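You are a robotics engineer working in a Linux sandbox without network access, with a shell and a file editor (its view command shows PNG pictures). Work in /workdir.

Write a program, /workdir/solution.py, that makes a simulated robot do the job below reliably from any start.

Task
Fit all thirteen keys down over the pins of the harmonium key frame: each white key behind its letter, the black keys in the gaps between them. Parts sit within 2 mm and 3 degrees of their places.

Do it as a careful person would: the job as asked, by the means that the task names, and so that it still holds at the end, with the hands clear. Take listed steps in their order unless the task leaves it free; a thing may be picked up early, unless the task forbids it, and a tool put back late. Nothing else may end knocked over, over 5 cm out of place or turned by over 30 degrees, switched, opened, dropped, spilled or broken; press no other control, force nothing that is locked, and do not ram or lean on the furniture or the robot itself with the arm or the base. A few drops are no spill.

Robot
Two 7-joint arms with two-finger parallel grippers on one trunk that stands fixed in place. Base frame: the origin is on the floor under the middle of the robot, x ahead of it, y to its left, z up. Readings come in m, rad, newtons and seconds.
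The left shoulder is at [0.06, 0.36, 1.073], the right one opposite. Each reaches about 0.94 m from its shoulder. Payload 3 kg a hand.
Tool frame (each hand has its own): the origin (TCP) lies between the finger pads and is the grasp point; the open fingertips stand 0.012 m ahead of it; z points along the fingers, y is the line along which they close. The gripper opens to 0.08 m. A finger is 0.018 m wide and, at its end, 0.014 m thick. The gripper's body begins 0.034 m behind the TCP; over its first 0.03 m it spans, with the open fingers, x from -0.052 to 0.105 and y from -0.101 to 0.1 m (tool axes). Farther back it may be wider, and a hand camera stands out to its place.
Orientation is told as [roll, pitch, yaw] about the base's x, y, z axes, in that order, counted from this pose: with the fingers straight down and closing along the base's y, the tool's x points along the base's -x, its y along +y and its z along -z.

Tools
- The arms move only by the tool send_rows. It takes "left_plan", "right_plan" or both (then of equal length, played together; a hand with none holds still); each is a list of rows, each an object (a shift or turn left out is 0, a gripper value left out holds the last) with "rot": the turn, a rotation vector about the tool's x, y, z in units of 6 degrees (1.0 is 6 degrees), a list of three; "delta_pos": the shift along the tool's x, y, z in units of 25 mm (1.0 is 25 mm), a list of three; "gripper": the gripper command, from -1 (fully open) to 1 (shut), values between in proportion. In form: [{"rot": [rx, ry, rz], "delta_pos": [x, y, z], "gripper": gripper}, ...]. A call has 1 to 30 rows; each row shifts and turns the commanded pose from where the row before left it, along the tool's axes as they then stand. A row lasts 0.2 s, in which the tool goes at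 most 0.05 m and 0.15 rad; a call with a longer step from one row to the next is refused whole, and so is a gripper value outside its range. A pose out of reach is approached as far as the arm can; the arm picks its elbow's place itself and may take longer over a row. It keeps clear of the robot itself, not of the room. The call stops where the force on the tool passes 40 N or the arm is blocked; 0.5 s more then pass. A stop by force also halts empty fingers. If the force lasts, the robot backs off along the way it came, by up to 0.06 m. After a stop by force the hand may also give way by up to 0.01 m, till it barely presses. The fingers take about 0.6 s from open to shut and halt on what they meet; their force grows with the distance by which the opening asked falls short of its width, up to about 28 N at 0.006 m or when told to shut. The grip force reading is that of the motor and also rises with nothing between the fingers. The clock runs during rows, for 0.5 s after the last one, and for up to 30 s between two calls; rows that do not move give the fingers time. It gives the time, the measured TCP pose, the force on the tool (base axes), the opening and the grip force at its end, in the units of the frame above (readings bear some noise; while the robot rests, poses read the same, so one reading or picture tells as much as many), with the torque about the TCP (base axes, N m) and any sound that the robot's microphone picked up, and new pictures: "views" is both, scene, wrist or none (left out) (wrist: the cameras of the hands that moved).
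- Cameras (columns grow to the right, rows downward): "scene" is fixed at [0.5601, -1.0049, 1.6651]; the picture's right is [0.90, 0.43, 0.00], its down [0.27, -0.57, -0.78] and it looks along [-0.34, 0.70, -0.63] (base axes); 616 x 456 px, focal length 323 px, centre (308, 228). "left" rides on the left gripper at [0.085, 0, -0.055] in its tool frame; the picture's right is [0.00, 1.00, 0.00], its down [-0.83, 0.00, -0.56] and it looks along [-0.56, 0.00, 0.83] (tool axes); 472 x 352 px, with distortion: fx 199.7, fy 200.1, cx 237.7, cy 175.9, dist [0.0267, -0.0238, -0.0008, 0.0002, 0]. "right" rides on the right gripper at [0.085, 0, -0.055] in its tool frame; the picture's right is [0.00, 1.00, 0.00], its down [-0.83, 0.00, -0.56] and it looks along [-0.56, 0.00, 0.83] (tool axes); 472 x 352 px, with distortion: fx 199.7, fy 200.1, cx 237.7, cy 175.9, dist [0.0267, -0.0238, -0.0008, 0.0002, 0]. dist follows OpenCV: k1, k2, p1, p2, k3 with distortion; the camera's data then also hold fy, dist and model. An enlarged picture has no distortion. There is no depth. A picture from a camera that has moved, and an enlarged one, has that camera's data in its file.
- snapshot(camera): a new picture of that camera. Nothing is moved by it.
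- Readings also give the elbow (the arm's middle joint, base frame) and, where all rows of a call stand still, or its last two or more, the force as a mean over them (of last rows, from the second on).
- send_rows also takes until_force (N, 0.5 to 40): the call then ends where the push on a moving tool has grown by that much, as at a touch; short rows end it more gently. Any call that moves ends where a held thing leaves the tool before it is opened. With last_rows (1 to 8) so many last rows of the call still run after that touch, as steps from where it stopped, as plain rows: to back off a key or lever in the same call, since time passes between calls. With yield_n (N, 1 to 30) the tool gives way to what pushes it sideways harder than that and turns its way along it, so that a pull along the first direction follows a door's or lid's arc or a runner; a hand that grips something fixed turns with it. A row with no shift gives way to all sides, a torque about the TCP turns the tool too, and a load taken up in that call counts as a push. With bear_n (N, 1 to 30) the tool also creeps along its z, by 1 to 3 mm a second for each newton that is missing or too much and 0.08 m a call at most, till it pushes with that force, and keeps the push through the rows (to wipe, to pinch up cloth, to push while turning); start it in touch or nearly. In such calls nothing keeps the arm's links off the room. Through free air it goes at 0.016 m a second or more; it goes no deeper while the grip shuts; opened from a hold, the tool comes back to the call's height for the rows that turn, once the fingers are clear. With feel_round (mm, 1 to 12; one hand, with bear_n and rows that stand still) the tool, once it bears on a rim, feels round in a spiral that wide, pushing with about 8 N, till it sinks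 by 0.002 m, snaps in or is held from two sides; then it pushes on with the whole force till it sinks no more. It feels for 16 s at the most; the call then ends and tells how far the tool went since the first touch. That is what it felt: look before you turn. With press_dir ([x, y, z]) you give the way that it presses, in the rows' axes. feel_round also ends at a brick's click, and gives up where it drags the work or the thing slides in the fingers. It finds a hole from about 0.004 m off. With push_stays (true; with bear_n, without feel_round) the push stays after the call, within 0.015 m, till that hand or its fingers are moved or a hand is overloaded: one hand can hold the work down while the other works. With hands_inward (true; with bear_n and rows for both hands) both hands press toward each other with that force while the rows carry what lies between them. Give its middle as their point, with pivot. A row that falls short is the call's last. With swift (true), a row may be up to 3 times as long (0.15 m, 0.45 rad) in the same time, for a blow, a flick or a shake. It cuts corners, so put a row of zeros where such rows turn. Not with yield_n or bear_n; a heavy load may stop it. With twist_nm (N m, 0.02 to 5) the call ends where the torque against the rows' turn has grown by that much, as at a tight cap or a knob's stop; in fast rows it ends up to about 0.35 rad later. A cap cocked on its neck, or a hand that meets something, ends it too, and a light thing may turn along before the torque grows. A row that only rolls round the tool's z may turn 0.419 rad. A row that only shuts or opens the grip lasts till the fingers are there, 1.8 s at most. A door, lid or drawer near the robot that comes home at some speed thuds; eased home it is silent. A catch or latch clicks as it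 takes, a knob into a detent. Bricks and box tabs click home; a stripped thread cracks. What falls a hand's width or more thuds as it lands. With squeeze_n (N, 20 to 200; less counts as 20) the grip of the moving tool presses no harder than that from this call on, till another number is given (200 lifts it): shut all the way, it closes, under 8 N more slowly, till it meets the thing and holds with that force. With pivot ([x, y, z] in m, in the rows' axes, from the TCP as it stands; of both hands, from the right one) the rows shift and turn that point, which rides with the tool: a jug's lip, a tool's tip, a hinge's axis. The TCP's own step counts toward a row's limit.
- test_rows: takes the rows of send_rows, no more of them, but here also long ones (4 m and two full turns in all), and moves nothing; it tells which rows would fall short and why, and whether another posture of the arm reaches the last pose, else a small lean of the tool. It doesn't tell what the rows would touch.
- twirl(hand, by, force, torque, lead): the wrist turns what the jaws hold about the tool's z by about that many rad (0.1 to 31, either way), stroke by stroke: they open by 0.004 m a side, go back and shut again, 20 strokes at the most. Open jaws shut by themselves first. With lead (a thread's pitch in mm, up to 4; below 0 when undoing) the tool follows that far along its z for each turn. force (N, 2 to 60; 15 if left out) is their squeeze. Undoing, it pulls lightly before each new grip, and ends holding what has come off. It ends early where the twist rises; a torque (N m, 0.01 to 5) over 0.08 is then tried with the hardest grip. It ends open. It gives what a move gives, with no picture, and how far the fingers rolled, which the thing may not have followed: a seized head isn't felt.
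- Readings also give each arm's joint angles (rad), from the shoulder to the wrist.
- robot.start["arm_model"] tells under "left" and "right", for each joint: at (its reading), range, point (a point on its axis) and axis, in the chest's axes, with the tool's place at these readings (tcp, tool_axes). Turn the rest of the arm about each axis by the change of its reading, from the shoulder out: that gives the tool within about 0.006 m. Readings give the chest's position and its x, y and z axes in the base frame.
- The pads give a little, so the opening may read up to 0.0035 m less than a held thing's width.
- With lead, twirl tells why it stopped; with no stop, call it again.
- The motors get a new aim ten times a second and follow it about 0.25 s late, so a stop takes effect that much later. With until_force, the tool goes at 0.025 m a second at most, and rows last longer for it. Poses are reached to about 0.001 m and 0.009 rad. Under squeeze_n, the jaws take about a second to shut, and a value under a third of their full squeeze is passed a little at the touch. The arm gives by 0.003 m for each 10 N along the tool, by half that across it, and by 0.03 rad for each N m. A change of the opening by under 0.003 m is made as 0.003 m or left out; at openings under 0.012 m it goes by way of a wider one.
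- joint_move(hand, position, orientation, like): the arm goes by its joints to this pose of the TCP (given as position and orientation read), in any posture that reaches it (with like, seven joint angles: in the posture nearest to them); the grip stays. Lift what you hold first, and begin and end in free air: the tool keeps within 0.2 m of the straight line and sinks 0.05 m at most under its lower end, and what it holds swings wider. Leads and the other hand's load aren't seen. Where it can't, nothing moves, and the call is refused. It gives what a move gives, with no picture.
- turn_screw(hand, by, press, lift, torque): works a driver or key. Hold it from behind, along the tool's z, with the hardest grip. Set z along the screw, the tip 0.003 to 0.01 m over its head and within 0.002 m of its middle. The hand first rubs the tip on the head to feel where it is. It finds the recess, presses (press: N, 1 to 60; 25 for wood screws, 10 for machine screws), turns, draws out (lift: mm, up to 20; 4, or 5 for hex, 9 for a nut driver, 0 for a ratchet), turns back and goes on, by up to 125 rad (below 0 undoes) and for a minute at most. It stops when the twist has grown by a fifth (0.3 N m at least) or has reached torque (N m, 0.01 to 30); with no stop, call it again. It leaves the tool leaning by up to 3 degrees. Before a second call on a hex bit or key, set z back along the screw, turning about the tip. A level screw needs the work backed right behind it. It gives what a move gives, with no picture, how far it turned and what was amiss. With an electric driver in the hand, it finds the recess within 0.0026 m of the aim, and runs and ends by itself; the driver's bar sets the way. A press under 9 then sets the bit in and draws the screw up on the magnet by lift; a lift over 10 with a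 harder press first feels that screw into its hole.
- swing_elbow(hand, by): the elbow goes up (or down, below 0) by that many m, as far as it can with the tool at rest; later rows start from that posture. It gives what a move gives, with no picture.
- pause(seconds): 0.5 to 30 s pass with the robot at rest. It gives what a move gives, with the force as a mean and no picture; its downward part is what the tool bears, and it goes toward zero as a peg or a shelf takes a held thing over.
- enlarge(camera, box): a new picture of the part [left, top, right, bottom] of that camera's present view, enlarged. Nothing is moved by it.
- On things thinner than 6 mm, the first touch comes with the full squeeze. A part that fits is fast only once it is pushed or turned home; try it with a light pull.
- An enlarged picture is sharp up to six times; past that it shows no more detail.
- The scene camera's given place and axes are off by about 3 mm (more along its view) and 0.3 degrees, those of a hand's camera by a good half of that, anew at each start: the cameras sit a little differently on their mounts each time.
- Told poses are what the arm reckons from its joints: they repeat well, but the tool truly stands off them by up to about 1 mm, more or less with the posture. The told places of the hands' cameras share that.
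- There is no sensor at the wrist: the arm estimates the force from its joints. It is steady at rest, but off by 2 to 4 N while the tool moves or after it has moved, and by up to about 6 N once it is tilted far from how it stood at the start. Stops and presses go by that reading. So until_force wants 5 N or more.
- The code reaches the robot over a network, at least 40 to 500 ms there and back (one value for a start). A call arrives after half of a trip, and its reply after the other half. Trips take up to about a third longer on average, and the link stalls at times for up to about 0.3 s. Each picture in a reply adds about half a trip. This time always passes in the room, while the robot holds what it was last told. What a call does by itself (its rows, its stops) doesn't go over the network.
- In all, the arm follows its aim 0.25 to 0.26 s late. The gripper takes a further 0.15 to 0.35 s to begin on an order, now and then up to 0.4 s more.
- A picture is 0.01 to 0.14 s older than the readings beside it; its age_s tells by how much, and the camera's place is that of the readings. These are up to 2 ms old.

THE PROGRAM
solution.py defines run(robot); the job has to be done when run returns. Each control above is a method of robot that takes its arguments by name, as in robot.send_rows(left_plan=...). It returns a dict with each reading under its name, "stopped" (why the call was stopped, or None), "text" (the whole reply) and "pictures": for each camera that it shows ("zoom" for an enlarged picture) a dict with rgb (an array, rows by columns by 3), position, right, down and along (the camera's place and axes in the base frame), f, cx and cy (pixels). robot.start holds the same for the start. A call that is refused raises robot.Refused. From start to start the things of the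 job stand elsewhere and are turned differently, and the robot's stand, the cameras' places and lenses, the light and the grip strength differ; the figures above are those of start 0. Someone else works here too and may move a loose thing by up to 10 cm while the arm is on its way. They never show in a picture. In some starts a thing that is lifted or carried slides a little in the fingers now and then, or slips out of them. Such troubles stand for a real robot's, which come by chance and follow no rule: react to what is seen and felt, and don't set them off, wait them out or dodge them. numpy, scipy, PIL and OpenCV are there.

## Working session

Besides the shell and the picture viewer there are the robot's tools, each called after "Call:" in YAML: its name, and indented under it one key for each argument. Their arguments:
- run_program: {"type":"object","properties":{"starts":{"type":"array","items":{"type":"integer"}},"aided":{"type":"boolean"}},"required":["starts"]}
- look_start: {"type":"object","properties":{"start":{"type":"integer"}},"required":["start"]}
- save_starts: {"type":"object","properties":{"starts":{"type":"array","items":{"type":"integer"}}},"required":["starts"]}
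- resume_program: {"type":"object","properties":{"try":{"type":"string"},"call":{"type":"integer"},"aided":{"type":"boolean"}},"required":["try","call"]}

Start 0 reads:
time: 0.0
left_position: [0.4075, 0.05, 1.0801]
left_orientation: [0.0, 0.0, 0.0]
left_ft_force: [0.0, 0.0, 0.0]
left_ft_torque: [0.0, 0.0, 0.0]
left_width: 0.0801
left_grip_force: 0.0
left_joint angles: [0.552, -0.255, 0.168, 2.323, 0.047, 1.07, 0.689]
left_elbow: [0.0519, 0.3493, 1.399]
right_position: [0.4431, -0.2667, 1.0687]
right_orientation: [0.0, 0.0, -0.002]
right_ft_force: [0.0, 0.0, 0.0]
right_ft_torque: [0.0, 0.0, 0.0]
right_width: 0.0801
right_grip_force: 0.0
right_joint angles: [0.126, -0.469, 0.106, 2.55, 0.056, 1.059, 0.194]
right_elbow: [-0.0101, -0.3599, 1.3921]
chest position: [-0.0, 0.0001, 1.073]
chest axes: [[1.0, -0.0004, 0.0], [0.0004, 1.0, 0.0], [0.0, 0.0, 1.0]]
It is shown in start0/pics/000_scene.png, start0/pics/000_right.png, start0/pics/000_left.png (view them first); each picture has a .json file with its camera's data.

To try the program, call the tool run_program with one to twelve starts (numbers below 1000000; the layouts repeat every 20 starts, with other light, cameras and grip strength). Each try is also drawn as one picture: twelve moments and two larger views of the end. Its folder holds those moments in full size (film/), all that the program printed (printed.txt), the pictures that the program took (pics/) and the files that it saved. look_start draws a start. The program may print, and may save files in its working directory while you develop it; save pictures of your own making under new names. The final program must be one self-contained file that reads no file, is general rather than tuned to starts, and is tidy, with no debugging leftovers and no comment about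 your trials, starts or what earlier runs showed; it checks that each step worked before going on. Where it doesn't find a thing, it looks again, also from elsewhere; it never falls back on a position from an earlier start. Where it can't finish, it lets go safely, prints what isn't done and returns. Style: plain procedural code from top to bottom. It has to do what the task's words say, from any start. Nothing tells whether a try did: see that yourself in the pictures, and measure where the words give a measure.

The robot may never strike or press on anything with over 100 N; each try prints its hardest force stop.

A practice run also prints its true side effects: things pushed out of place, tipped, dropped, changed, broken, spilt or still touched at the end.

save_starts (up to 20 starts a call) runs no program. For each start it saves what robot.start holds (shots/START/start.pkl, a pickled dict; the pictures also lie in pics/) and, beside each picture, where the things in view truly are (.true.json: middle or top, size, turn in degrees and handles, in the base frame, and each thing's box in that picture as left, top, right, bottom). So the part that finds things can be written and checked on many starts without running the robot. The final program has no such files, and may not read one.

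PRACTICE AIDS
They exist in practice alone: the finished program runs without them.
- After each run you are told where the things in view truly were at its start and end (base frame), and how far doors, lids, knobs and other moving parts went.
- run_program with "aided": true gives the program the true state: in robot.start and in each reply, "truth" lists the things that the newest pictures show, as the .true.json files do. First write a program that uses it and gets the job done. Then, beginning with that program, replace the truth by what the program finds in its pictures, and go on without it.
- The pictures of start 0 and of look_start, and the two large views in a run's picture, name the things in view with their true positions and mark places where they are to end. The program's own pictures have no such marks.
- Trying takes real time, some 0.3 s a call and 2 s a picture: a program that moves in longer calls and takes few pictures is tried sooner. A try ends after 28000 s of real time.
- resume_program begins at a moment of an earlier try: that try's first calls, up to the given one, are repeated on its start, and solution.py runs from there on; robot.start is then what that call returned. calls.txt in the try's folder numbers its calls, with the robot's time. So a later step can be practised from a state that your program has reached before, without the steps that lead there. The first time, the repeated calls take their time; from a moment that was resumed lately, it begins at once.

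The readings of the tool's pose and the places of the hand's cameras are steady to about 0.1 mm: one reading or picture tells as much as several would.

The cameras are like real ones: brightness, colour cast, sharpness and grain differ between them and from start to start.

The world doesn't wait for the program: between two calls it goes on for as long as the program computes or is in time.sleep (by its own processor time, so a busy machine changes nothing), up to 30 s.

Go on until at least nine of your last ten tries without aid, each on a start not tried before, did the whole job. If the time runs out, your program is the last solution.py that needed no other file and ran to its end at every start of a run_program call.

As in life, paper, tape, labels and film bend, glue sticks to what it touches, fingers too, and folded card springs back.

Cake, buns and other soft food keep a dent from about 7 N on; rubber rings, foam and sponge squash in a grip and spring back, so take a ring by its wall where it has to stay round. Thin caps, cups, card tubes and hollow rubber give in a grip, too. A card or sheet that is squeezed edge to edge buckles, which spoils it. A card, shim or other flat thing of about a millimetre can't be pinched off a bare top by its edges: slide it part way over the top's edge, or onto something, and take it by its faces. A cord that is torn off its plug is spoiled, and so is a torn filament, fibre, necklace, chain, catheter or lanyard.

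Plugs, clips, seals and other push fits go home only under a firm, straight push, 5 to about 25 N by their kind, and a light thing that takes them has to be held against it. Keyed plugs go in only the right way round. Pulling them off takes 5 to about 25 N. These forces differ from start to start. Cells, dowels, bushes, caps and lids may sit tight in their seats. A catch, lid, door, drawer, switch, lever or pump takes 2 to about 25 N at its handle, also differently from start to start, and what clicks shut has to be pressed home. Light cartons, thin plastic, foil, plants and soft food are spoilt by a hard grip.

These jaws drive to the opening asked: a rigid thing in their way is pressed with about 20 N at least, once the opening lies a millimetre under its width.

```bash
cd /workdir; ls -laR . | head -50; cat start0/pics/*.json; nproc; python3 -V; pip list 2>/dev/null
```

```text
.:
total 16
drwxr-xr-x  4 agent agent 4096 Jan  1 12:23 .
drwxr-xr-x 22 root  root  4096 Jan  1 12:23 ..
drwxr-xr-x  2 agent agent 4096 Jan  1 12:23 pics
drwxr-xr-x  3 agent agent 4096 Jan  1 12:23 start0

./pics:
total 8
drwxr-xr-x 2 agent agent 4096 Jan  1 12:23 .
drwxr-xr-x 4 agent agent 4096 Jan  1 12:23 ..

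./start0:
total 12
drwxr-xr-x 3 agent agent 4096 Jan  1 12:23 .
drwxr-xr-x 4 agent agent 4096 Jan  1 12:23 ..
drwxr-xr-x 2 agent agent 4096 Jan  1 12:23 pics

./start0/pics:
total 1052
drwxr-xr-x 2 agent agent   4096 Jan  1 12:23 .
drwxr-xr-x 3 agent agent   4096 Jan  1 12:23 ..
-rw-r--r-- 1 agent agent    275 Jan  1  1970 000_left.json
-rw-r--r-- 1 agent agent 248753 Jan  1  1970 000_left.png
-rw-r--r-- 1 agent agent    273 Jan  1  1970 000_right.json
-rw-r--r-- 1 agent agent 254062 Jan  1  1970 000_right.png
-rw-r--r-- 1 agent agent    197 Jan  1  1970 000_scene.json
-rw-r--r-- 1 agent agent 546947 Jan  1  1970 000_scene.png
{"position": [0.3221, 0.0496, 1.1355], "right": [0.0034, 1.0, 0.0002], "down": [0.8259, -0.0029, 0.5639], "along": [0.5639, -0.0017, -0.8259], "f": 199.7, "cx": 237.7, "cy": 175.9, "fy": 200.1, "dist": [0.0267, -0.0238, -0.0008, 0.0002, 0], "model": "radial", "age_s": 0.027}{"position": [0.3577, -0.2663, 1.1231], "right": [0.003, 1.0, 0.0001], "down": [0.826, -0.0026, 0.5636], "along": [0.5636, -0.0016, -0.826], "f": 199.7, "cx": 237.7, "cy": 175.9, "fy": 200.1, "dist": [0.0267, -0.0238, -0.0008, 0.0002, 0], "model": "radial", "age_s": 0.029}{"position": [0.5601, -1.0049, 1.6651], "right": [0.9024, 0.4308, 0.0], "down": [0.2709, -0.5674, -0.7776], "along": [-0.335, 0.7017, -0.6288], "f": 323.4, "cx": 308.0, "cy": 228.0, "age_s": 0.054}2
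Python 3.13.15
```

View /workdir/start0/pics/000_scene.png

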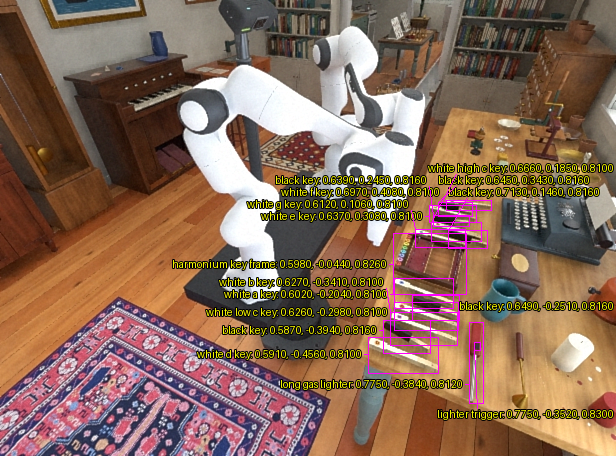

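View /workdir/start0/pics/000_right.png

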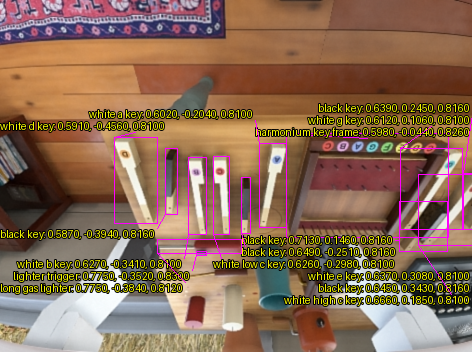

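View /workdir/start0/pics/000_left.png

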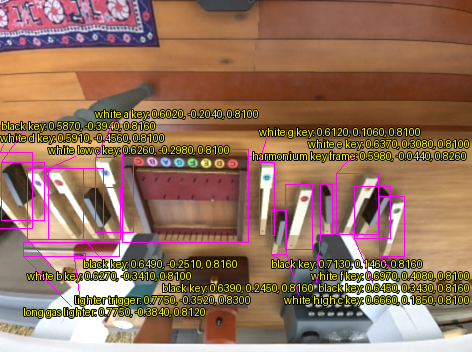

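Call:
save_starts:
  starts: [0,1,2,3,4,5,6,7,8,9,10,11,12,13,14,15,16,17,18,19]

```text
shots/0: start.pkl, pics/000_scene.true.json, pics/000_right.true.json, pics/000_left.true.json
shots/1: start.pkl, pics/000_scene.true.json, pics/000_right.true.json, pics/000_left.true.json
shots/2: start.pkl, pics/000_scene.true.json, pics/000_right.true.json, pics/000_left.true.json
shots/3: start.pkl, pics/000_scene.true.json, pics/000_right.true.json, pics/000_left.true.json
shots/4: start.pkl, pics/000_scene.true.json, pics/000_right.true.json, pics/000_left.true.json
shots/5: start.pkl, pics/000_scene.true.json, pics/000_right.true.json, pics/000_left.true.json
shots/6: start.pkl, pics/000_scene.true.json, pics/000_right.true.json, pics/000_left.true.json
shots/7: start.pkl, pics/000_scene.true.json, pics/000_right.true.json, pics/000_left.true.json
shots/8: start.pkl, pics/000_scene.true.json, pics/000_right.true.json, pics/000_left.true.json
shots/9: start.pkl, pics/000_scene.true.json, pics/000_right.true.json, pics/000_left.true.json
shots/10: start.pkl, pics/000_scene.true.json, pics/000_right.true.json, pics/000_left.true.json
shots/11: start.pkl, pics/000_scene.true.json, pics/000_right.true.json, pics/000_left.true.json
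shots/12: start.pkl, pics/000_scene.true.json, pics/000_right.true.json, pics/000_left.true.json
shots/13: start.pkl, pics/000_scene.true.json, pics/000_right.true.json, pics/000_left.true.json
shots/14: start.pkl, pics/000_scene.true.json, pics/000_right.true.json, pics/000_left.true.json
shots/15: start.pkl, pics/000_scene.true.json, pics/000_right.true.json, pics/000_left.true.json
shots/16: start.pkl, pics/000_scene.true.json, pics/000_right.true.json, pics/000_left.true.json
shots/17: start.pkl, pics/000_scene.true.json, pics/000_right.true.json, pics/000_left.true.json
shots/18: start.pkl, pics/000_scene.true.json, pics/000_right.true.json, pics/000_left.true.json
shots/19: start.pkl, pics/000_scene.true.json, pics/000_right.true.json, pics/000_left.true.json
```

Call:
look_start:
  start: 1

```text
time: 0.0
left_position: [0.6476, 0.1599, 1.0878]
left_orientation: [0.0, 0.0, 0.0]
left_ft_force: [0.0, 0.0, 0.0]
left_ft_torque: [0.0, 0.0, 0.0]
left_width: 0.08
left_grip_force: 0.1
left_joint angles: [0.26, 0.209, 0.073, 1.752, -0.016, 1.18, 0.34]
left_elbow: [0.2001, 0.316, 1.365]
right_position: [0.5429, -0.3598, 1.1335]
right_orientation: [0.0, 0.0, 0.0]
right_ft_force: [0.0, 0.0, 0.0]
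right_ft_torque: [0.0, 0.0, 0.0]
right_width: 0.08
right_grip_force: 0.0
right_joint angles: [0.012, -0.236, -0.01, 2.168, -0.003, 1.21, 0.003]
right_elbow: [0.0669, -0.3612, 1.3999]
chest position: [0.0, 0.0001, 1.0728]
chest axes: [[1.0, 0.0, 0.0], [0.0, 1.0, 0.0], [0.0, 0.0, 1.0]]
pictures: runs/002_start1/pics/000_scene.png, runs/002_start1/pics/000_right.png, runs/002_start1/pics/000_left.png
```

```bash
cd /workdir; cat shots/0/pics/000_scene.true.json; echo; python3 -c "
import pickle
d=pickle.load(open('shots/0/start.pkl','rb'))
for k,v in d.items():
    if k=='pictures':
        for c,p in v.items(): print(c,{a:(b if a!='rgb' else b.shape) for a,b in p.items()})
    else: print(k,':',v)
"; python3 -c "
import numpy, scipy, cv2, PIL; print(numpy.__version__, scipy.__version__, cv2.__version__, PIL.__version__)"; ls shots/0/pics; python3 -c "import matplotlib" ; python3 -c "import torch"; python3 -c "import numba"; which gcc g++; free -g
```

```text
{"time_s": 0.0, "things": [{"name": "harmonium key frame", "centre": [0.598, -0.044, 0.826], "size": [0.218, 0.214, 0.053], "yaw": -92.0, "tilt": 0, "foot_top_z": [0.8, 0.853], "box": [393, 233, 466, 294]}, {"name": "white low c key", "centre": [0.626, -0.298, 0.81], "size": [0.022, 0.19, 0.02], "yaw": -90.0, "tilt": 0, "foot_top_z": [0.8, 0.82], "box": [394, 302, 458, 330]}, {"name": "black key", "centre": [0.713, 0.146, 0.816], "size": [0.012, 0.14, 0.032], "yaw": -92.0, "tilt": 0, "foot_top_z": [0.8, 0.832], "box": [448, 230, 487, 248]}, {"name": "white d key", "centre": [0.591, -0.456, 0.81], "size": [0.022, 0.19, 0.02], "yaw": -90.0, "tilt": 0, "foot_top_z": [0.8, 0.82], "box": [368, 337, 438, 373]}, {"name": "black key", "centre": [0.649, -0.251, 0.816], "size": [0.012, 0.14, 0.032], "yaw": -91.0, "tilt": 0, "foot_top_z":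 [0.8, 0.832], "box": [412, 295, 459, 320]}, {"name": "white e key", "centre": [0.637, 0.308, 0.81], "size": [0.022, 0.19, 0.02], "yaw": -89.0, "tilt": 0, "foot_top_z": [0.8, 0.82], "box": [429, 205, 476, 222]}, {"name": "white f key", "centre": [0.697, 0.408, 0.81], "size": [0.022, 0.19, 0.02], "yaw": -77.0, "tilt": 0, "foot_top_z": [0.8, 0.82], "box": [446, 200, 491, 210]}, {"name": "black key", "centre": [0.645, 0.343, 0.816], "size": [0.012, 0.14, 0.032], "yaw": -90.0, "tilt": 0, "foot_top_z": [0.8, 0.832], "box": [438, 202, 472, 216]}, {"name": "white g key", "centre": [0.612, 0.106, 0.81], "size": [0.022, 0.19, 0.02], "yaw": -90.0, "tilt": 0, "foot_top_z": [0.8, 0.82], "box": [415, 229, 465, 247]}, {"name": "black key", "centre": [0.587, -0.394, 0.816], "size": [0.012, 0.14, 0.032], "yaw": -102.0, "tilt": 0, "foot_top_z": [0.8, 0.832], "box": [383, 320, 430, 353]}, {"name": "white a key", "centre": [0.602, -0.204, 0.81], "size": [0.022, 0.19, 0.02], "yaw": -94.0, "tilt": 0, "foot_top_z": [0.8, 0.82], "box": [394, 278, 453, 308]}, {"name": "black key", "centre": [0.639, 0.245, 0.816], "size": [0.012, 0.14, 0.032], "yaw": -75.0, "tilt": 0, "foot_top_z": [0.8, 0.832], "box": [433, 215, 469, 226]}, {"name": "white b key", "centre": [0.627, -0.341, 0.81], "size": [0.022, 0.19, 0.02], "yaw": -90.0, "tilt": 0, "foot_top_z": [0.8, 0.82], "box": [390, 312, 457, 345]}, {"name": "white high c key", "centre": [0.666, 0.185, 0.81], "size": [0.022, 0.19, 0.02], "yaw": -92.0, "tilt": 0, "foot_top_z": [0.8, 0.82], "box": [431, 222, 481, 241]}, {"name": "lighter trigger", "centre": [0.775, -0.352, 0.83], "handles": [[0.775, -0.352, 0.833]], "moves": "slides", "axis": [0.0, 0.0, -1.0], "now": -0.0, "shut_open": [0.0, 0.003], "box": [474, 342, 480, 350]}, {"name": "long gas lighter",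 "centre": [0.775, -0.384, 0.812], "size": [0.253, 0.03, 0.024], "yaw": -90.0, "tilt": 0, "foot_top_z": [0.8, 0.824], "handles": [[0.775, -0.3, 0.812]], "box": [469, 322, 483, 403]}]}
stopped : None
text : time: 0.0
left_position: [0.4075, 0.05, 1.0801]
left_orientation: [0.0, 0.0, 0.0]
left_ft_force: [0.0, 0.0, 0.0]
left_ft_torque: [0.0, 0.0, 0.0]
left_width: 0.0801
left_grip_force: 0.0
left_joint angles: [0.552, -0.255, 0.168, 2.323, 0.047, 1.07, 0.689]
left_elbow: [0.0519, 0.3493, 1.399]
right_position: [0.4431, -0.2667, 1.0687]
right_orientation: [0.0, 0.0, -0.002]
right_ft_force: [0.0, 0.0, 0.0]
right_ft_torque: [0.0, 0.0, 0.0]
right_width: 0.0801
right_grip_force: 0.0
right_joint angles: [0.126, -0.469, 0.106, 2.55, 0.056, 1.059, 0.194]
right_elbow: [-0.0101, -0.3599, 1.3921]
chest position: [-0.0, 0.0001, 1.073]
chest axes: [[1.0, -0.0004, 0.0], [0.0004, 1.0, 0.0], [0.0, 0.0, 1.0]]
time : 0.0
left_position : [0.4075, 0.05, 1.0801]
left_orientation : [0.0, 0.0, 0.0]
left_ft_force : [0.0, 0.0, 0.0]
left_ft_torque : [0.0, 0.0, 0.0]
left_width : 0.0801
left_grip_force : 0.0
left_joint angles : [0.552, -0.255, 0.168, 2.323, 0.047, 1.07, 0.689]
left_elbow : [0.0519, 0.3493, 1.399]
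right_position : [0.4431, -0.2667, 1.0687]
right_orientation : [0.0, 0.0, -0.002]
right_ft_force : [0.0, 0.0, 0.0]
right_ft_torque : [0.0, 0.0, 0.0]
right_width : 0.0801
right_grip_force : 0.0
right_joint angles : [0.126, -0.469, 0.106, 2.55, 0.056, 1.059, 0.194]
right_elbow : [-0.0101, -0.3599, 1.3921]
chest position : [-0.0, 0.0001, 1.073]
chest axes : [[1.0, -0.0004, 0.0], [0.0004, 1.0, 0.0], [0.0, 0.0, 1.0]]
scene {'position': array([ 0.5601, -1.0049,  1.6651]), 'right': array([0.9024, 0.4308, 0.    ]), 'down': array([ 0.2709, -0.5674, -0.7776]), 'along': array([-0.335 ,  0.7017, -0.6288]), 'f': 323.4, 'cx': 308.0, 'cy': 228.0, 'age_s': 0.054, 'rgb': (456, 616, 3)}
right {'position': array([ 0.3577, -0.2663,  1.1231]), 'right': array([3.e-03, 1.e+00, 1.e-04]), 'down': array([ 0.826 , -0.0026,  0.5636]), 'along': array([ 0.5636, -0.0016, -0.826 ]), 'f': 199.7, 'cx': 237.7, 'cy': 175.9, 'fy': 200.1, 'dist': array([ 0.0267, -0.0238, -0.0008,  0.0002,  0.    ]), 'model': 'radial', 'age_s': 0.029, 'rgb': (352, 472, 3)}
left {'position': array([0.3221, 0.0496, 1.1355]), 'right': array([3.4e-03, 1.0e+00, 2.0e-04]), 'down': array([ 0.8259, -0.0029,  0.5639]), 'along': array([ 0.5639, -0.0017, -0.8259]), 'f': 199.7, 'cx': 237.7, 'cy': 175.9, 'fy': 200.1, 'dist': array([ 0.0267, -0.0238, -0.0008,  0.0002,  0.    ]), 'model': 'radial', 'age_s': 0.027, 'rgb': (352, 472, 3)}
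arm_model : {'left': {'at': [0.55187, -0.25534, 0.16668, 2.32373, 0.04765, 1.07076, 0.68993], 'range': [[-2.86234, 2.86234], [-1.72788, 1.72788], [-2.86234, 2.86234], [0.10472, 3.03687], [-2.86234, 2.86234], [-0.57596, 3.12414], [-3.64774, 2.07694]], 'point': [[0.06, 0.36, 0.0], [0.06, 0.36, 0.0], [-0.008, 0.4018, 0.3058], [0.0519, 0.3489, 0.3263], [0.3396, 0.1062, 0.2143], [0.3396, 0.1062, 0.2143], [0.4075, 0.0502, 0.1073]], 'axis': [[0.0, 0.0, -1.0], [0.5243, 0.8516, 0.0], [0.2151, -0.1324, -0.9676], [0.6537, 0.7556, 0.0419], [-0.6765, 0.5586, 0.4799], [0.6368, 0.771, 0.0001], [0.0003, -0.0003, 1.0]], 'slides': [False, False, False, False, False, False, False], 'tcp': [0.4074, 0.0502, 0.0073], 'tool_axes': [[-1.0, 0.0005, 0.0003], [0.0005, 1.0, 0.0003], [-0.0003, 0.0003, -1.0]]}, 'right': {'at': [0.12601, -0.46949, 0.10577, 2.55045, 0.05515, 1.05941, 0.19391], 'range': [[-2.86234, 2.86234], [-1.72788, 1.72788], [-2.86234, 2.86234], [0.10472, 3.03687], [-2.86234, 2.86234], [-0.57596, 3.12414], [-3.64774, 2.07694]], 'point': [[0.06, -0.36, 0.0], [0.06, -0.36, 0.0], [-0.0818, -0.378, 0.2818], [-0.0103, -0.3601, 0.3189], [0.3569, -0.2835, 0.2027], [0.3569, -0.2835, 0.2027], [0.4432, -0.2666, 0.0957]], 'axis': [[0.0, 0.0, 1.0], [-0.1257, 0.9921, 0.0], [-0.4488, -0.0569, 0.8918], [-0.2184, 0.9747, -0.0477], [0.8556, 0.1677, -0.4897], [-0.1921, 0.9814, 0.0004], [-0.0004, 0.0003, -1.0]], 'slides': [False, False, False, False, False, False, False], 'tcp': [0.4432, -0.2666, -0.0043], 'tool_axes': [[-1.0, 0.0005, 0.0004], [0.0005, 1.0, 0.0003], [-0.0004, 0.0003, -1.0]]}}
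2.3.5 1.16.1 4.12.0 12.3.0
000_left.json
000_left.png
000_left.true.json
000_right.json
000_right.png
000_right.true.json
000_scene.json
000_scene.png
000_scene.true.json
               total        used        free      shared  buff/cache   available
Mem:               3           0           3           0           0           3
Swap:              0           0           0Traceback (most recent call last):
  File "<string>", line 1, in <module>
    import matplotlib
ModuleNotFoundError: No module named 'matplotlib'
Traceback (most recent call last):
  File "<string>", line 1, in <module>
    import torch
ModuleNotFoundError: No module named 'torch'
Traceback (most recent call last):
  File "<string>", line 1, in <module>
    import numba
ModuleNotFoundError: No module named 'numba'
which: no gcc in (/usr/local/sbin:/usr/local/bin:/usr/sbin:/usr/bin:/sbin:/bin)
which: no g++ in (/usr/local/sbin:/usr/local/bin:/usr/sbin:/usr/bin:/sbin:/bin)
```

View /workdir/runs/002_start1/pics/000_scene.png

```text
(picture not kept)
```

View /workdir/runs/002_start1/pics/000_left.png

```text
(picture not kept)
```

```bash
cd /workdir; cat > stats.py <<'E'
import json,pickle,numpy as np
for s in range(20):
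    T={}
    for c in ['scene','left','right']:
        for t in json.load(open(f'shots/{s}/pics/000_{c}.true.json'))['things']:
            T[(t['name'],tuple(t['centre']))]=t
    d=pickle.load(open(f'shots/{s}/start.pkl','rb'))
    print('==',s,d['left_position'],d['right_position'],d['left_orientation'],d['right_orientation'],d['chest position'],d['pictures']['scene']['position'], d['pictures']['left']['f'],d['pictures']['left']['rgb'].shape,d['pictures']['right']['f'], d['pictures']['left'].get('model'))
    for t in sorted(T.values(),key=lambda t:t['centre'][1]):
        print('   ',t['name'],t['centre'],t.get('yaw'),t.get('size') if 'key' not in t['name'] or 'frame' in t['name'] else '')
E
python3 stats.py
```

```text
== 0 [0.4075, 0.05, 1.0801] [0.4431, -0.2667, 1.0687] [0.0, 0.0, 0.0] [0.0, 0.0, -0.002] [-0.0, 0.0001, 1.073] [ 0.5601 -1.0049  1.6651] 199.7 (352, 472, 3) 199.7 radial
    white d key [0.591, -0.456, 0.81] -90.0 
    black key [0.587, -0.394, 0.816] -102.0 
    long gas lighter [0.775, -0.384, 0.812] -90.0 [0.253, 0.03, 0.024]
    lighter trigger [0.775, -0.352, 0.83] None None
    white b key [0.627, -0.341, 0.81] -90.0 
    white low c key [0.626, -0.298, 0.81] -90.0 
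    black key [0.649, -0.251, 0.816] -91.0 
    white a key [0.602, -0.204, 0.81] -94.0 
    harmonium key frame [0.598, -0.044, 0.826] -92.0 [0.218, 0.214, 0.053]
    white g key [0.612, 0.106, 0.81] -90.0 
    black key [0.713, 0.146, 0.816] -92.0 
    white high c key [0.666, 0.185, 0.81] -92.0 
    black key [0.639, 0.245, 0.816] -75.0 
    white e key [0.637, 0.308, 0.81] -89.0 
    black key [0.645, 0.343, 0.816] -90.0 
    white f key [0.697, 0.408, 0.81] -77.0 
== 1 [0.6476, 0.1599, 1.0878] [0.5429, -0.3598, 1.1335] [0.0, 0.0, 0.0] [0.0, 0.0, 0.0] [0.0, 0.0001, 1.0728] [-1.6687  2.1905  2.2679] 199.7 (352, 472, 3) 199.7 radial
    white d key [0.597, -0.424, 0.81] -93.0 
    black key [0.646, -0.37, 0.816] -89.0 
    white b key [0.646, -0.301, 0.81] -95.0 
    white low c key [0.614, -0.243, 0.81] -94.0 
    black key [0.649, -0.201, 0.816] -91.0 
    white a key [0.628, -0.155, 0.81] -92.0 
    harmonium key frame [0.603, 0.006, 0.826] -86.0 [0.218, 0.214, 0.053]
    music box lid [0.867, 0.045, 0.882] None None
    walnut music box [0.87, 0.045, 0.837] -90.0 [0.17, 0.11, 0.075]
    white g key [0.681, 0.153, 0.81] -92.0 
    black key [0.65, 0.199, 0.816] -90.0 
    white high c key [0.614, 0.243, 0.81] -91.0 
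    black key [0.644, 0.302, 0.816] -89.0 
    white e key [0.675, 0.353, 0.81] -94.0 
    black key [0.62, 0.404, 0.816] -91.0 
    white f key [0.703, 0.444, 0.81] -92.0 
== 2 [0.4852, -0.0153, 1.1093] [0.4503, -0.3802, 1.1275] [0.0, -0.002, 0.0] [0.0, 0.0, 0.0] [-0.0, 0.0001, 1.0729] [ 0.8541 -0.5231  2.1447] 199.7 (352, 472, 3) 199.7 radial
    white d key [0.705, -0.554, 0.81] -87.0 
    black key [0.759, -0.493, 0.816] -91.0 
    white b key [0.73, -0.452, 0.81] -87.0 
    white low c key [0.693, -0.4, 0.81] -86.0 
    black key [0.711, -0.343, 0.816] -87.0 
    white a key [0.704, -0.293, 0.81] -90.0 
    harmonium key frame [0.721, -0.149, 0.826] -90.0 [0.218, 0.214, 0.053]
    white g key [0.775, 0.009, 0.81] -86.0 
    black key [0.75, 0.049, 0.816] -90.0 
    white high c key [0.719, 0.087, 0.81] -91.0 
    black key [0.77, 0.145, 0.816] -70.0 
    white e key [0.736, 0.205, 0.81] -91.0 
    black key [0.818, 0.245, 0.816] -88.0 
    white f key [0.697, 0.309, 0.81] 84.0 
== 3 [0.4911, 0.2018, 1.128] [0.5313, -0.2102, 1.0567] [0.0, 0.0, -0.002] [0.002, -0.002, -0.005] [0.0, 0.0001, 1.0729] [-0.4857  2.5013  2.2195] 199.7 (352, 472, 3) 199.7 radial
    white d key [0.667, -0.345, 0.81] -95.0 
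    black key [0.698, -0.301, 0.816] -90.0 
    long gas lighter [0.825, -0.284, 0.812] -90.0 [0.253, 0.03, 0.024]
    white b key [0.656, -0.254, 0.81] -91.0 
    lighter trigger [0.825, -0.252, 0.83] None None
    white low c key [0.663, -0.188, 0.81] -89.0 
    black key [0.677, -0.138, 0.816] -90.0 
    white a key [0.667, -0.104, 0.81] -90.0 
    harmonium key frame [0.686, 0.054, 0.826] -87.0 [0.218, 0.214, 0.053]
    white g key [0.643, 0.209, 0.81] -93.0 
    black key [0.701, 0.249, 0.816] -90.0 
    white high c key [0.719, 0.29, 0.81] -87.0 
    black key [0.75, 0.337, 0.816] -89.0 
    white e key [0.757, 0.392, 0.81] -97.0 
    black key [0.635, 0.448, 0.816] -93.0 
    white f key [0.664, 0.499, 0.81] -99.0 
== 4 [0.6242, 0.1408, 1.0701] [0.5837, -0.3247, 1.1396] [0.0, 0.0, 0.0] [0.0, 0.0, -0.002] [-0.0, -0.0, 1.0729] [1.3593 0.3226 1.5946] 199.7 (352, 472, 3) 199.7 radial
    white d key [0.654, -0.398, 0.81] -98.0 
    black key [0.698, -0.351, 0.816] -90.0 
    white b key [0.657, -0.31, 0.81] -85.0 
    lighter trigger [0.825, -0.302, 0.83] None None
    white low c key [0.697, -0.248, 0.81] -85.0 
    black key [0.669, -0.203, 0.816] -87.0 
    white a key [0.692, -0.148, 0.81] -93.0 
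    harmonium key frame [0.655, 0.007, 0.826] -88.0 [0.218, 0.214, 0.053]
    music box lid [0.917, 0.045, 0.882] None None
    white g key [0.707, 0.153, 0.81] -90.0 
    black key [0.78, 0.199, 0.816] -84.0 
    white high c key [0.695, 0.244, 0.81] -91.0 
    black key [0.675, 0.282, 0.816] -92.0 
    white e key [0.675, 0.345, 0.81] -81.0 
    black key [0.695, 0.393, 0.816] -90.0 
    white f key [0.78, 0.469, 0.81] -117.0 
== 5 [0.4093, 0.036, 1.1035] [0.3884, -0.3684, 1.0726] [0.0, 0.0, 0.0] [0.0, 0.0, 0.0] [-0.0, -0.0, 1.0729] [0.9509 2.0459 1.3952] 199.7 (352, 472, 3) 199.7 radial
    white d key [0.724, -0.513, 0.81] -88.0 
    black key [0.756, -0.455, 0.816] -74.0 
    white b key [0.719, -0.398, 0.81] -90.0 
    white low c key [0.735, -0.357, 0.81] -91.0 
    black key [0.74, -0.294, 0.816] -91.0 
    white a key [0.716, -0.252, 0.81] -93.0 
    harmonium key frame [0.708, -0.09, 0.826] -92.0 [0.218, 0.214, 0.053]
    white g key [0.726, 0.051, 0.81] -90.0 
    black key [0.803, 0.099, 0.816] -87.0 
    white high c key [0.704, 0.138, 0.81] -90.0 
    black key [0.769, 0.192, 0.816] -91.0 
    white e key [0.688, 0.251, 0.81] -93.0 
    black key [0.745, 0.294, 0.816] -90.0 
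    white f key [0.748, 0.367, 0.81] -107.0 
== 6 [0.4059, 0.0625, 1.0902] [0.5055, -0.3137, 1.0673] [0.0, 0.0, 0.0] [0.0, 0.0, -0.002] [0.0, -0.0001, 1.0729] [0.9242 1.2892 2.1785] 199.7 (352, 472, 3) 199.7 radial
    white d key [0.619, -0.463, 0.81] -89.0 
    black key [0.672, -0.418, 0.816] -96.0 
    long gas lighter [0.775, -0.384, 0.812] -90.0 [0.253, 0.03, 0.024]
    white b key [0.639, -0.356, 0.81] -86.0 
    lighter trigger [0.775, -0.352, 0.83] None None
    white low c key [0.608, -0.29, 0.81] -87.0 
    black key [0.646, -0.246, 0.816] -86.0 
    white a key [0.638, -0.196, 0.81] -91.0 
    harmonium key frame [0.637, -0.052, 0.826] -90.0 [0.218, 0.214, 0.053]
    white g key [0.648, 0.099, 0.81] -85.0 
    black key [0.667, 0.153, 0.816] -90.0 
    white high c key [0.632, 0.195, 0.81] -88.0 
    black key [0.634, 0.235, 0.816] -88.0 
    white e key [0.657, 0.282, 0.81] -91.0 
    black key [0.675, 0.331, 0.816] -80.0 
    white f key [0.647, 0.391, 0.81] -96.0 
== 7 [0.5698, 0.131, 1.0573] [0.4744, -0.3461, 1.1315] [0.0, 0.0, 0.0] [0.0, 0.0, 0.0] [-0.0, 0.0001, 1.0729] [-0.4753 -1.4999  1.567 ] 199.7 (352, 472, 3) 199.7 radial
    white d key [0.626, -0.412, 0.81] 106.0 
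    black key [0.648, -0.351, 0.816] -90.0 
    white b key [0.62, -0.31, 0.81] -89.0 
    white low c key [0.614, -0.237, 0.81] -92.0 
    black key [0.649, -0.201, 0.816] -91.0 
    white a key [0.625, -0.159, 0.81] -90.0 
    harmonium key frame [0.627, -0.007, 0.826] -87.0 [0.218, 0.214, 0.053]
    music box lid [0.867, 0.045, 0.882] None None
    walnut music box [0.87, 0.045, 0.837] -90.0 [0.17, 0.11, 0.075]
    white g key [0.618, 0.15, 0.81] -93.0 
    black key [0.702, 0.195, 0.816] -94.0 
    white high c key [0.625, 0.259, 0.81] -90.0 
    black key [0.646, 0.297, 0.816] -90.0 
    white e key [0.608, 0.343, 0.81] -97.0 
    black key [0.713, 0.405, 0.816] -88.0 
    white f key [0.697, 0.47, 0.81] -103.0 
== 8 [0.48, 0.0703, 1.0453] [0.4652, -0.3655, 1.0747] [0.0, 0.0, 0.0] [0.0, 0.0, -0.002] [0.0, -0.0002, 1.0729] [ 0.8765 -0.1425  2.2143] 199.7 (352, 472, 3) 199.7 radial
    white d key [0.638, -0.443, 0.81] -93.0 
    black key [0.673, -0.4, 0.816] -88.0 
    long gas lighter [0.775, -0.384, 0.812] -90.0 [0.253, 0.03, 0.024]
    white b key [0.633, -0.363, 0.81] -91.0 
    lighter trigger [0.775, -0.352, 0.83] None None
    white low c key [0.581, -0.312, 0.81] -89.0 
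    black key [0.605, -0.264, 0.816] -88.0 
    white a key [0.63, -0.206, 0.81] -92.0 
    harmonium key frame [0.639, -0.059, 0.826] 93.0 [0.218, 0.214, 0.053]
    white g key [0.612, 0.102, 0.81] -89.0 
    black key [0.623, 0.139, 0.816] -90.0 
    white high c key [0.663, 0.196, 0.81] -89.0 
    black key [0.648, 0.235, 0.816] -93.0 
    white e key [0.597, 0.295, 0.81] -86.0 
    black key [0.657, 0.343, 0.816] -95.0 
    white f key [0.697, 0.422, 0.81] -103.0 
== 9 [0.5526, 0.0116, 1.1033] [0.4067, -0.3442, 1.0976] [0.0, 0.0, -0.002] [0.0, 0.0, 0.0] [0.0, 0.0, 1.073] [1.1243 0.1664 1.9839] 199.7 (352, 472, 3) 199.7 radial
    white d key [0.613, -0.492, 0.81] -94.0 
    black key [0.648, -0.451, 0.816] -90.0 
    white b key [0.585, -0.411, 0.81] -86.0 
    white low c key [0.612, -0.347, 0.81] -97.0 
    black key [0.649, -0.301, 0.816] -91.0 
    white a key [0.593, -0.266, 0.81] -91.0 
    harmonium key frame [0.622, -0.103, 0.826] -97.0 [0.218, 0.214, 0.053]
    music box lid [0.867, -0.055, 0.882] None None
    walnut music box [0.87, -0.055, 0.837] -90.0 [0.17, 0.11, 0.075]
    white g key [0.638, 0.052, 0.81] -86.0 
    black key [0.617, 0.109, 0.816] -97.0 
    white high c key [0.716, 0.164, 0.81] -90.0 
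    black key [0.646, 0.197, 0.816] -90.0 
    white e key [0.615, 0.244, 0.81] -83.0 
    black key [0.675, 0.313, 0.816] -97.0 
    white f key [0.675, 0.374, 0.81] -78.0 
== 10 [0.6593, 0.1696, 1.0662] [0.4459, -0.2751, 1.066] [0.0, 0.0, 0.0] [0.0, 0.0, 0.0] [-0.0, 0.0001, 1.0729] [ 1.2945 -0.275   2.1658] 199.7 (352, 472, 3) 199.7 radial
    white d key [0.656, -0.347, 0.81] -84.0 
    black key [0.716, -0.302, 0.816] -90.0 
    white b key [0.643, -0.246, 0.81] -93.0 
    white low c key [0.66, -0.195, 0.81] -87.0 
    black key [0.691, -0.157, 0.816] -90.0 
    white a key [0.682, -0.107, 0.81] -89.0 
    harmonium key frame [0.683, 0.046, 0.826] -88.0 [0.218, 0.214, 0.053]
    music box lid [0.917, 0.095, 0.882] None None
    walnut music box [0.92, 0.095, 0.837] -90.0 [0.17, 0.11, 0.075]
    white g key [0.654, 0.193, 0.81] -92.0 
    black key [0.732, 0.238, 0.816] -97.0 
    white high c key [0.683, 0.283, 0.81] -89.0 
    black key [0.73, 0.338, 0.816] -81.0 
    white e key [0.775, 0.404, 0.81] -86.0 
    black key [0.726, 0.462, 0.816] -93.0 
    white f key [0.727, 0.53, 0.81] -108.0 
== 11 [0.4089, 0.0371, 1.0873] [0.4829, -0.3855, 1.05] [0.0, 0.0, 0.0] [0.0, 0.0, 0.0] [0.0, -0.0001, 1.073] [ 1.1195 -0.6745  1.2448] 199.7 (352, 472, 3) 199.7 radial
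    white d key [0.643, -0.532, 0.81] -80.0 
    black key [0.701, -0.456, 0.816] -93.0 
    long gas lighter [0.825, -0.434, 0.812] -90.0 [0.253, 0.03, 0.024]
    white b key [0.639, -0.402, 0.81] -93.0 
    lighter trigger [0.825, -0.402, 0.83] None None
    white low c key [0.695, -0.348, 0.81] -89.0 
    black key [0.693, -0.295, 0.816] -101.0 
    white a key [0.702, -0.246, 0.81] -92.0 
    harmonium key frame [0.675, -0.103, 0.826] -88.0 [0.218, 0.214, 0.053]
    white g key [0.701, 0.058, 0.81] -87.0 
    black key [0.69, 0.105, 0.816] -93.0 
    white high c key [0.658, 0.154, 0.81] -84.0 
    black key [0.696, 0.197, 0.816] -90.0 
    white e key [0.637, 0.235, 0.81] -92.0 
    black key [0.654, 0.281, 0.816] -96.0 
    white f key [0.74, 0.361, 0.81] -109.0 
== 12 [0.6855, 0.1101, 1.1006] [0.5323, -0.3618, 1.0691] [-0.002, 0.0, 0.0] [0.0, -0.002, -0.002] [0.0001, -0.0001, 1.0731] [0.2678 2.1298 2.2143] 199.7 (352, 472, 3) 199.7 radial
    white d key [0.719, -0.454, 0.81] -95.0 
    black key [0.735, -0.391, 0.816] -93.0 
    white b key [0.728, -0.345, 0.81] -88.0 
    white low c key [0.726, -0.298, 0.81] -90.0 
    black key [0.66, -0.249, 0.816] -78.0 
    white a key [0.714, -0.199, 0.81] -90.0 
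    harmonium key frame [0.719, -0.05, 0.826] -90.0 [0.218, 0.214, 0.053]
    music box lid [0.967, -0.005, 0.882] None None
    walnut music box [0.97, -0.005, 0.837] -90.0 [0.17, 0.11, 0.075]
    white g key [0.784, 0.104, 0.81] -88.0 
    black key [0.743, 0.149, 0.816] -85.0 
    white high c key [0.753, 0.208, 0.81] -94.0 
    black key [0.746, 0.247, 0.816] -90.0 
    white e key [0.714, 0.284, 0.81] -92.0 
    black key [0.696, 0.339, 0.816] -85.0 
    white f key [0.82, 0.396, 0.81] -86.0 
== 13 [0.5644, 0.1058, 1.0953] [0.5112, -0.3143, 1.1353] [0.0, 0.0, 0.0] [0.0, 0.0, -0.002] [-0.0, -0.0001, 1.0729] [1.1243 1.1523 1.9108] 199.7 (352, 472, 3) 199.7 radial
    white d key [0.602, -0.461, 0.81] -95.0 
    black key [0.587, -0.407, 0.816] -89.0 
    lighter trigger [0.775, -0.352, 0.83] None None
    white b key [0.595, -0.347, 0.81] -90.0 
    white low c key [0.638, -0.305, 0.81] -89.0 
    black key [0.636, -0.264, 0.816] -87.0 
    white a key [0.622, -0.21, 0.81] -93.0 
    harmonium key frame [0.639, -0.049, 0.826] -85.0 [0.218, 0.214, 0.053]
    music box lid [0.867, -0.005, 0.882] None None
    white g key [0.585, 0.105, 0.81] -88.0 
    black key [0.656, 0.155, 0.816] -92.0 
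    white high c key [0.66, 0.202, 0.81] -88.0 
    black key [0.632, 0.239, 0.816] -89.0 
    white e key [0.649, 0.294, 0.81] -89.0 
    black key [0.742, 0.358, 0.816] -90.0 
    white f key [0.604, 0.423, 0.81] -95.0 
== 14 [0.5737, 0.1627, 1.1007] [0.4616, -0.263, 1.0541] [0.0, 0.0, 0.0] [0.0, 0.0, 0.0] [-0.0, 0.0, 1.073] [ 1.2347 -0.4114  1.2119] 199.7 (352, 472, 3) 199.7 radial
    white d key [0.669, -0.403, 0.81] -84.0 
    black key [0.685, -0.352, 0.816] -89.0 
    white b key [0.644, -0.304, 0.81] -97.0 
    lighter trigger [0.825, -0.302, 0.83] None None
    white low c key [0.676, -0.248, 0.81] -90.0 
    black key [0.713, -0.189, 0.816] -96.0 
    white a key [0.666, -0.145, 0.81] -89.0 
    harmonium key frame [0.689, -0.006, 0.826] -90.0 [0.218, 0.214, 0.053]
    music box lid [0.917, 0.045, 0.882] None None
    white g key [0.746, 0.152, 0.81] -91.0 
    black key [0.747, 0.212, 0.816] -96.0 
    white high c key [0.662, 0.265, 0.81] -93.0 
    black key [0.682, 0.309, 0.816] 89.0 
    white e key [0.676, 0.346, 0.81] -89.0 
    black key [0.683, 0.396, 0.816] -103.0 
    white f key [0.684, 0.458, 0.81] -83.0 
== 15 [0.6173, 0.2536, 1.0534] [0.5952, -0.2843, 1.0576] [0.0, 0.0, 0.0] [0.0, 0.0, 0.0] [-0.0001, 0.0, 1.0731] [1.1135 0.3767 1.9941] 199.7 (352, 472, 3) 199.7 radial
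    white d key [0.595, -0.364, 0.81] -87.0 
    black key [0.62, -0.318, 0.816] -95.0 
    long gas lighter [0.775, -0.284, 0.812] -90.0 [0.253, 0.03, 0.024]
    lighter trigger [0.775, -0.252, 0.83] None None
    white b key [0.638, -0.25, 0.81] -93.0 
    white low c key [0.61, -0.187, 0.81] -89.0 
    black key [0.667, -0.149, 0.816] -91.0 
    white a key [0.598, -0.102, 0.81] -95.0 
    harmonium key frame [0.607, 0.053, 0.826] -90.0 [0.218, 0.214, 0.053]
    white g key [0.648, 0.198, 0.81] -84.0 
    black key [0.59, 0.243, 0.816] -89.0 
    white high c key [0.695, 0.297, 0.81] -94.0 
    black key [0.636, 0.351, 0.816] -88.0 
    white e key [0.69, 0.402, 0.81] -90.0 
    black key [0.652, 0.44, 0.816] -94.0 
    white f key [0.604, 0.482, 0.81] -88.0 
== 16 [0.5534, 0.1766, 1.1146] [0.5922, -0.3657, 1.1204] [0.0, 0.0, 0.0] [0.0, 0.0, 0.0] [-0.0001, -0.0001, 1.0731] [1.0899 0.2206 2.0421] 199.7 (352, 472, 3) 199.7 radial
    white d key [0.621, -0.4, 0.81] -87.0 
    black key [0.661, -0.349, 0.816] -90.0 
    long gas lighter [0.775, -0.334, 0.812] -90.0 [0.253, 0.03, 0.024]
    white b key [0.61, -0.307, 0.81] -87.0 
    lighter trigger [0.775, -0.302, 0.83] None None
    white low c key [0.601, -0.243, 0.81] -94.0 
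    black key [0.617, -0.198, 0.816] -93.0 
    white a key [0.646, -0.15, 0.81] 92.0 
    harmonium key frame [0.616, -0.007, 0.826] -88.0 [0.218, 0.214, 0.053]
    white g key [0.61, 0.147, 0.81] -97.0 
    black key [0.69, 0.193, 0.816] -90.0 
    white high c key [0.587, 0.246, 0.81] -94.0 
    black key [0.69, 0.293, 0.816] -85.0 
    white e key [0.63, 0.339, 0.81] -87.0 
    black key [0.581, 0.424, 0.816] -92.0 
    white f key [0.706, 0.459, 0.81] -90.0 
== 17 [0.4837, 0.032, 1.082] [0.4209, -0.3473, 1.1255] [0.0, 0.002, 0.0] [0.0, 0.0, 0.0] [0.0, -0.0001, 1.073] [ 0.6854 -0.7043  1.9614] 199.7 (352, 472, 3) 199.7 radial
    white d key [0.613, -0.454, 0.81] -86.0 
    black key [0.608, -0.409, 0.816] -95.0 
    white b key [0.604, -0.353, 0.81] -95.0 
    white low c key [0.611, -0.299, 0.81] -86.0 
    black key [0.649, -0.251, 0.816] -91.0 
    white a key [0.585, -0.202, 0.81] -83.0 
    harmonium key frame [0.61, -0.049, 0.826] -88.0 [0.218, 0.214, 0.053]
    music box lid [0.867, -0.005, 0.882] None None
    white g key [0.632, 0.098, 0.81] -86.0 
    black key [0.673, 0.149, 0.816] -92.0 
    white high c key [0.673, 0.203, 0.81] -96.0 
    black key [0.647, 0.247, 0.816] -90.0 
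    white e key [0.702, 0.299, 0.81] -86.0 
    black key [0.626, 0.359, 0.816] -89.0 
    white f key [0.651, 0.442, 0.81] -61.0 
== 18 [0.5848, 0.0996, 1.0646] [0.5297, -0.3775, 1.0941] [0.0, 0.0, 0.0] [0.0, 0.0, 0.0] [0.0002, -0.0001, 1.073] [1.1047 1.3896 1.7452] 199.7 (352, 472, 3) 199.7 radial
    white d key [0.591, -0.503, 0.81] -83.0 
    black key [0.662, -0.445, 0.816] -91.0 
    lighter trigger [0.775, -0.402, 0.83] None None
    white b key [0.599, -0.395, 0.81] -94.0 
    white low c key [0.632, -0.342, 0.81] -88.0 
    black key [0.649, -0.301, 0.816] -91.0 
    white a key [0.649, -0.26, 0.81] -86.0 
    harmonium key frame [0.634, -0.101, 0.826] -91.0 [0.218, 0.214, 0.053]
    music box lid [0.867, -0.055, 0.882] None None
    white g key [0.588, 0.038, 0.81] -90.0 
    black key [0.628, 0.091, 0.816] -86.0 
    white high c key [0.617, 0.151, 0.81] -94.0 
    black key [0.663, 0.195, 0.816] -89.0 
    white e key [0.633, 0.24, 0.81] -89.0 
    black key [0.597, 0.291, 0.816] -94.0 
    white f key [0.693, 0.374, 0.81] -112.0 
== 19 [0.4846, 0.0204, 1.1179] [0.5003, -0.425, 1.0993] [0.0, 0.0, 0.0] [0.002, 0.002, -0.002] [0.0, 0.0001, 1.0731] [0.1138 2.2161 2.1395] 199.7 (352, 472, 3) 199.7 radial
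    white d key [0.692, -0.549, 0.81] -95.0 
    black key [0.701, -0.503, 0.816] -93.0 
    long gas lighter [0.825, -0.484, 0.812] -90.0 [0.253, 0.03, 0.024]
    white b key [0.637, -0.465, 0.81] -91.0 
    lighter trigger [0.825, -0.452, 0.83] None None
    white low c key [0.692, -0.414, 0.81] -89.0 
    black key [0.723, -0.362, 0.816] -100.0 
    white a key [0.668, -0.316, 0.81] -90.0 
    harmonium key frame [0.679, -0.152, 0.826] -94.0 [0.218, 0.214, 0.053]
    white g key [0.74, 0.008, 0.81] -91.0 
    black key [0.682, 0.046, 0.816] -88.0 
    white high c key [0.65, 0.105, 0.81] -86.0 
    black key [0.696, 0.147, 0.816] -90.0 
    white e key [0.717, 0.189, 0.81] -90.0 
    black key [0.673, 0.247, 0.816] -95.0 
    white f key [0.735, 0.289, 0.81] -89.0 
```

```bash
cd /workdir; cat > mont.py <<'E'
import sys,cv2,numpy as np
def mont(files,cols,scale=1.0,out='m.png',labels=None):
    ims=[cv2.imread(f) if isinstance(f,str) else f for f in files]
    ims=[cv2.resize(i,None,fx=scale,fy=scale,interpolation=cv2.INTER_CUBIC if scale>1 else cv2.INTER_AREA) for i in ims]
    h=max(i.shape[0] for i in ims);w=max(i.shape[1] for i in ims)
    rows=(len(ims)+cols-1)//cols
    M=np.zeros((rows*h,cols*w,3),np.uint8)
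    for k,i in enumerate(ims):
        M[k//cols*h:k//cols*h+i.shape[0],k%cols*w:k%cols*w+i.shape[1]]=i
        if labels: cv2.putText(M,str(labels[k]),(k%cols*w+3,k//cols*h+14),0,0.45,(0,255,0),1)
    cv2.imwrite(out,M)
if __name__=='__main__':
    mont(sys.argv[4:],int(sys.argv[2]),float(sys.argv[3]),sys.argv[1])
E
mkdir -p v; python3 mont.py v/a.png 4 1 shots/{2,7,8,14,16,17}/pics/000_{right,left}.png; python3 - <<'E'
import pickle
for s in range(20):
    d=pickle.load(open(f'/workdir/shots/{s}/start.pkl','rb'))
    print(s,[(d['pictures'][c]['f'],d['pictures'][c]['cx'],d['pictures'][c]['cy'],list(d['pictures'][c].get('dist',[]))[:2]) for c in ('left','right')])
E
```

```text
0 [(199.7, 237.7, 175.9, [np.float64(0.0267), np.float64(-0.0238)]), (199.7, 237.7, 175.9, [np.float64(0.0267), np.float64(-0.0238)])]
1 [(199.7, 237.7, 175.9, [np.float64(0.0267), np.float64(-0.0238)]), (199.7, 237.7, 175.9, [np.float64(0.0267), np.float64(-0.0238)])]
2 [(199.7, 237.7, 175.9, [np.float64(0.0267), np.float64(-0.0238)]), (199.7, 237.7, 175.9, [np.float64(0.0267), np.float64(-0.0238)])]
3 [(199.7, 237.7, 175.9, [np.float64(0.0267), np.float64(-0.0238)]), (199.7, 237.7, 175.9, [np.float64(0.0267), np.float64(-0.0238)])]
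4 [(199.7, 237.7, 175.9, [np.float64(0.0267), np.float64(-0.0238)]), (199.7, 237.7, 175.9, [np.float64(0.0267), np.float64(-0.0238)])]
5 [(199.7, 237.7, 175.9, [np.float64(0.0267), np.float64(-0.0238)]), (199.7, 237.7, 175.9, [np.float64(0.0267), np.float64(-0.0238)])]
6 [(199.7, 237.7, 175.9, [np.float64(0.0267), np.float64(-0.0238)]), (199.7, 237.7, 175.9, [np.float64(0.0267), np.float64(-0.0238)])]
7 [(199.7, 237.7, 175.9, [np.float64(0.0267), np.float64(-0.0238)]), (199.7, 237.7, 175.9, [np.float64(0.0267), np.float64(-0.0238)])]
8 [(199.7, 237.7, 175.9, [np.float64(0.0267), np.float64(-0.0238)]), (199.7, 237.7, 175.9, [np.float64(0.0267), np.float64(-0.0238)])]
9 [(199.7, 237.7, 175.9, [np.float64(0.0267), np.float64(-0.0238)]), (199.7, 237.7, 175.9, [np.float64(0.0267), np.float64(-0.0238)])]
10 [(199.7, 237.7, 175.9, [np.float64(0.0267), np.float64(-0.0238)]), (199.7, 237.7, 175.9, [np.float64(0.0267), np.float64(-0.0238)])]
11 [(199.7, 237.7, 175.9, [np.float64(0.0267), np.float64(-0.0238)]), (199.7, 237.7, 175.9, [np.float64(0.0267), np.float64(-0.0238)])]
12 [(199.7, 237.7, 175.9, [np.float64(0.0267), np.float64(-0.0238)]), (199.7, 237.7, 175.9, [np.float64(0.0267), np.float64(-0.0238)])]
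13 [(199.7, 237.7, 175.9, [np.float64(0.0267), np.float64(-0.0238)]), (199.7, 237.7, 175.9, [np.float64(0.0267), np.float64(-0.0238)])]
14 [(199.7, 237.7, 175.9, [np.float64(0.0267), np.float64(-0.0238)]), (199.7, 237.7, 175.9, [np.float64(0.0267), np.float64(-0.0238)])]
15 [(199.7, 237.7, 175.9, [np.float64(0.0267), np.float64(-0.0238)]), (199.7, 237.7, 175.9, [np.float64(0.0267), np.float64(-0.0238)])]
16 [(199.7, 237.7, 175.9, [np.float64(0.0267), np.float64(-0.0238)]), (199.7, 237.7, 175.9, [np.float64(0.0267), np.float64(-0.0238)])]
17 [(199.7, 237.7, 175.9, [np.float64(0.0267), np.float64(-0.0238)]), (199.7, 237.7, 175.9, [np.float64(0.0267), np.float64(-0.0238)])]
18 [(199.7, 237.7, 175.9, [np.float64(0.0267), np.float64(-0.0238)]), (199.7, 237.7, 175.9, [np.float64(0.0267), np.float64(-0.0238)])]
19 [(199.7, 237.7, 175.9, [np.float64(0.0267), np.float64(-0.0238)]), (199.7, 237.7, 175.9, [np.float64(0.0267), np.float64(-0.0238)])]
```

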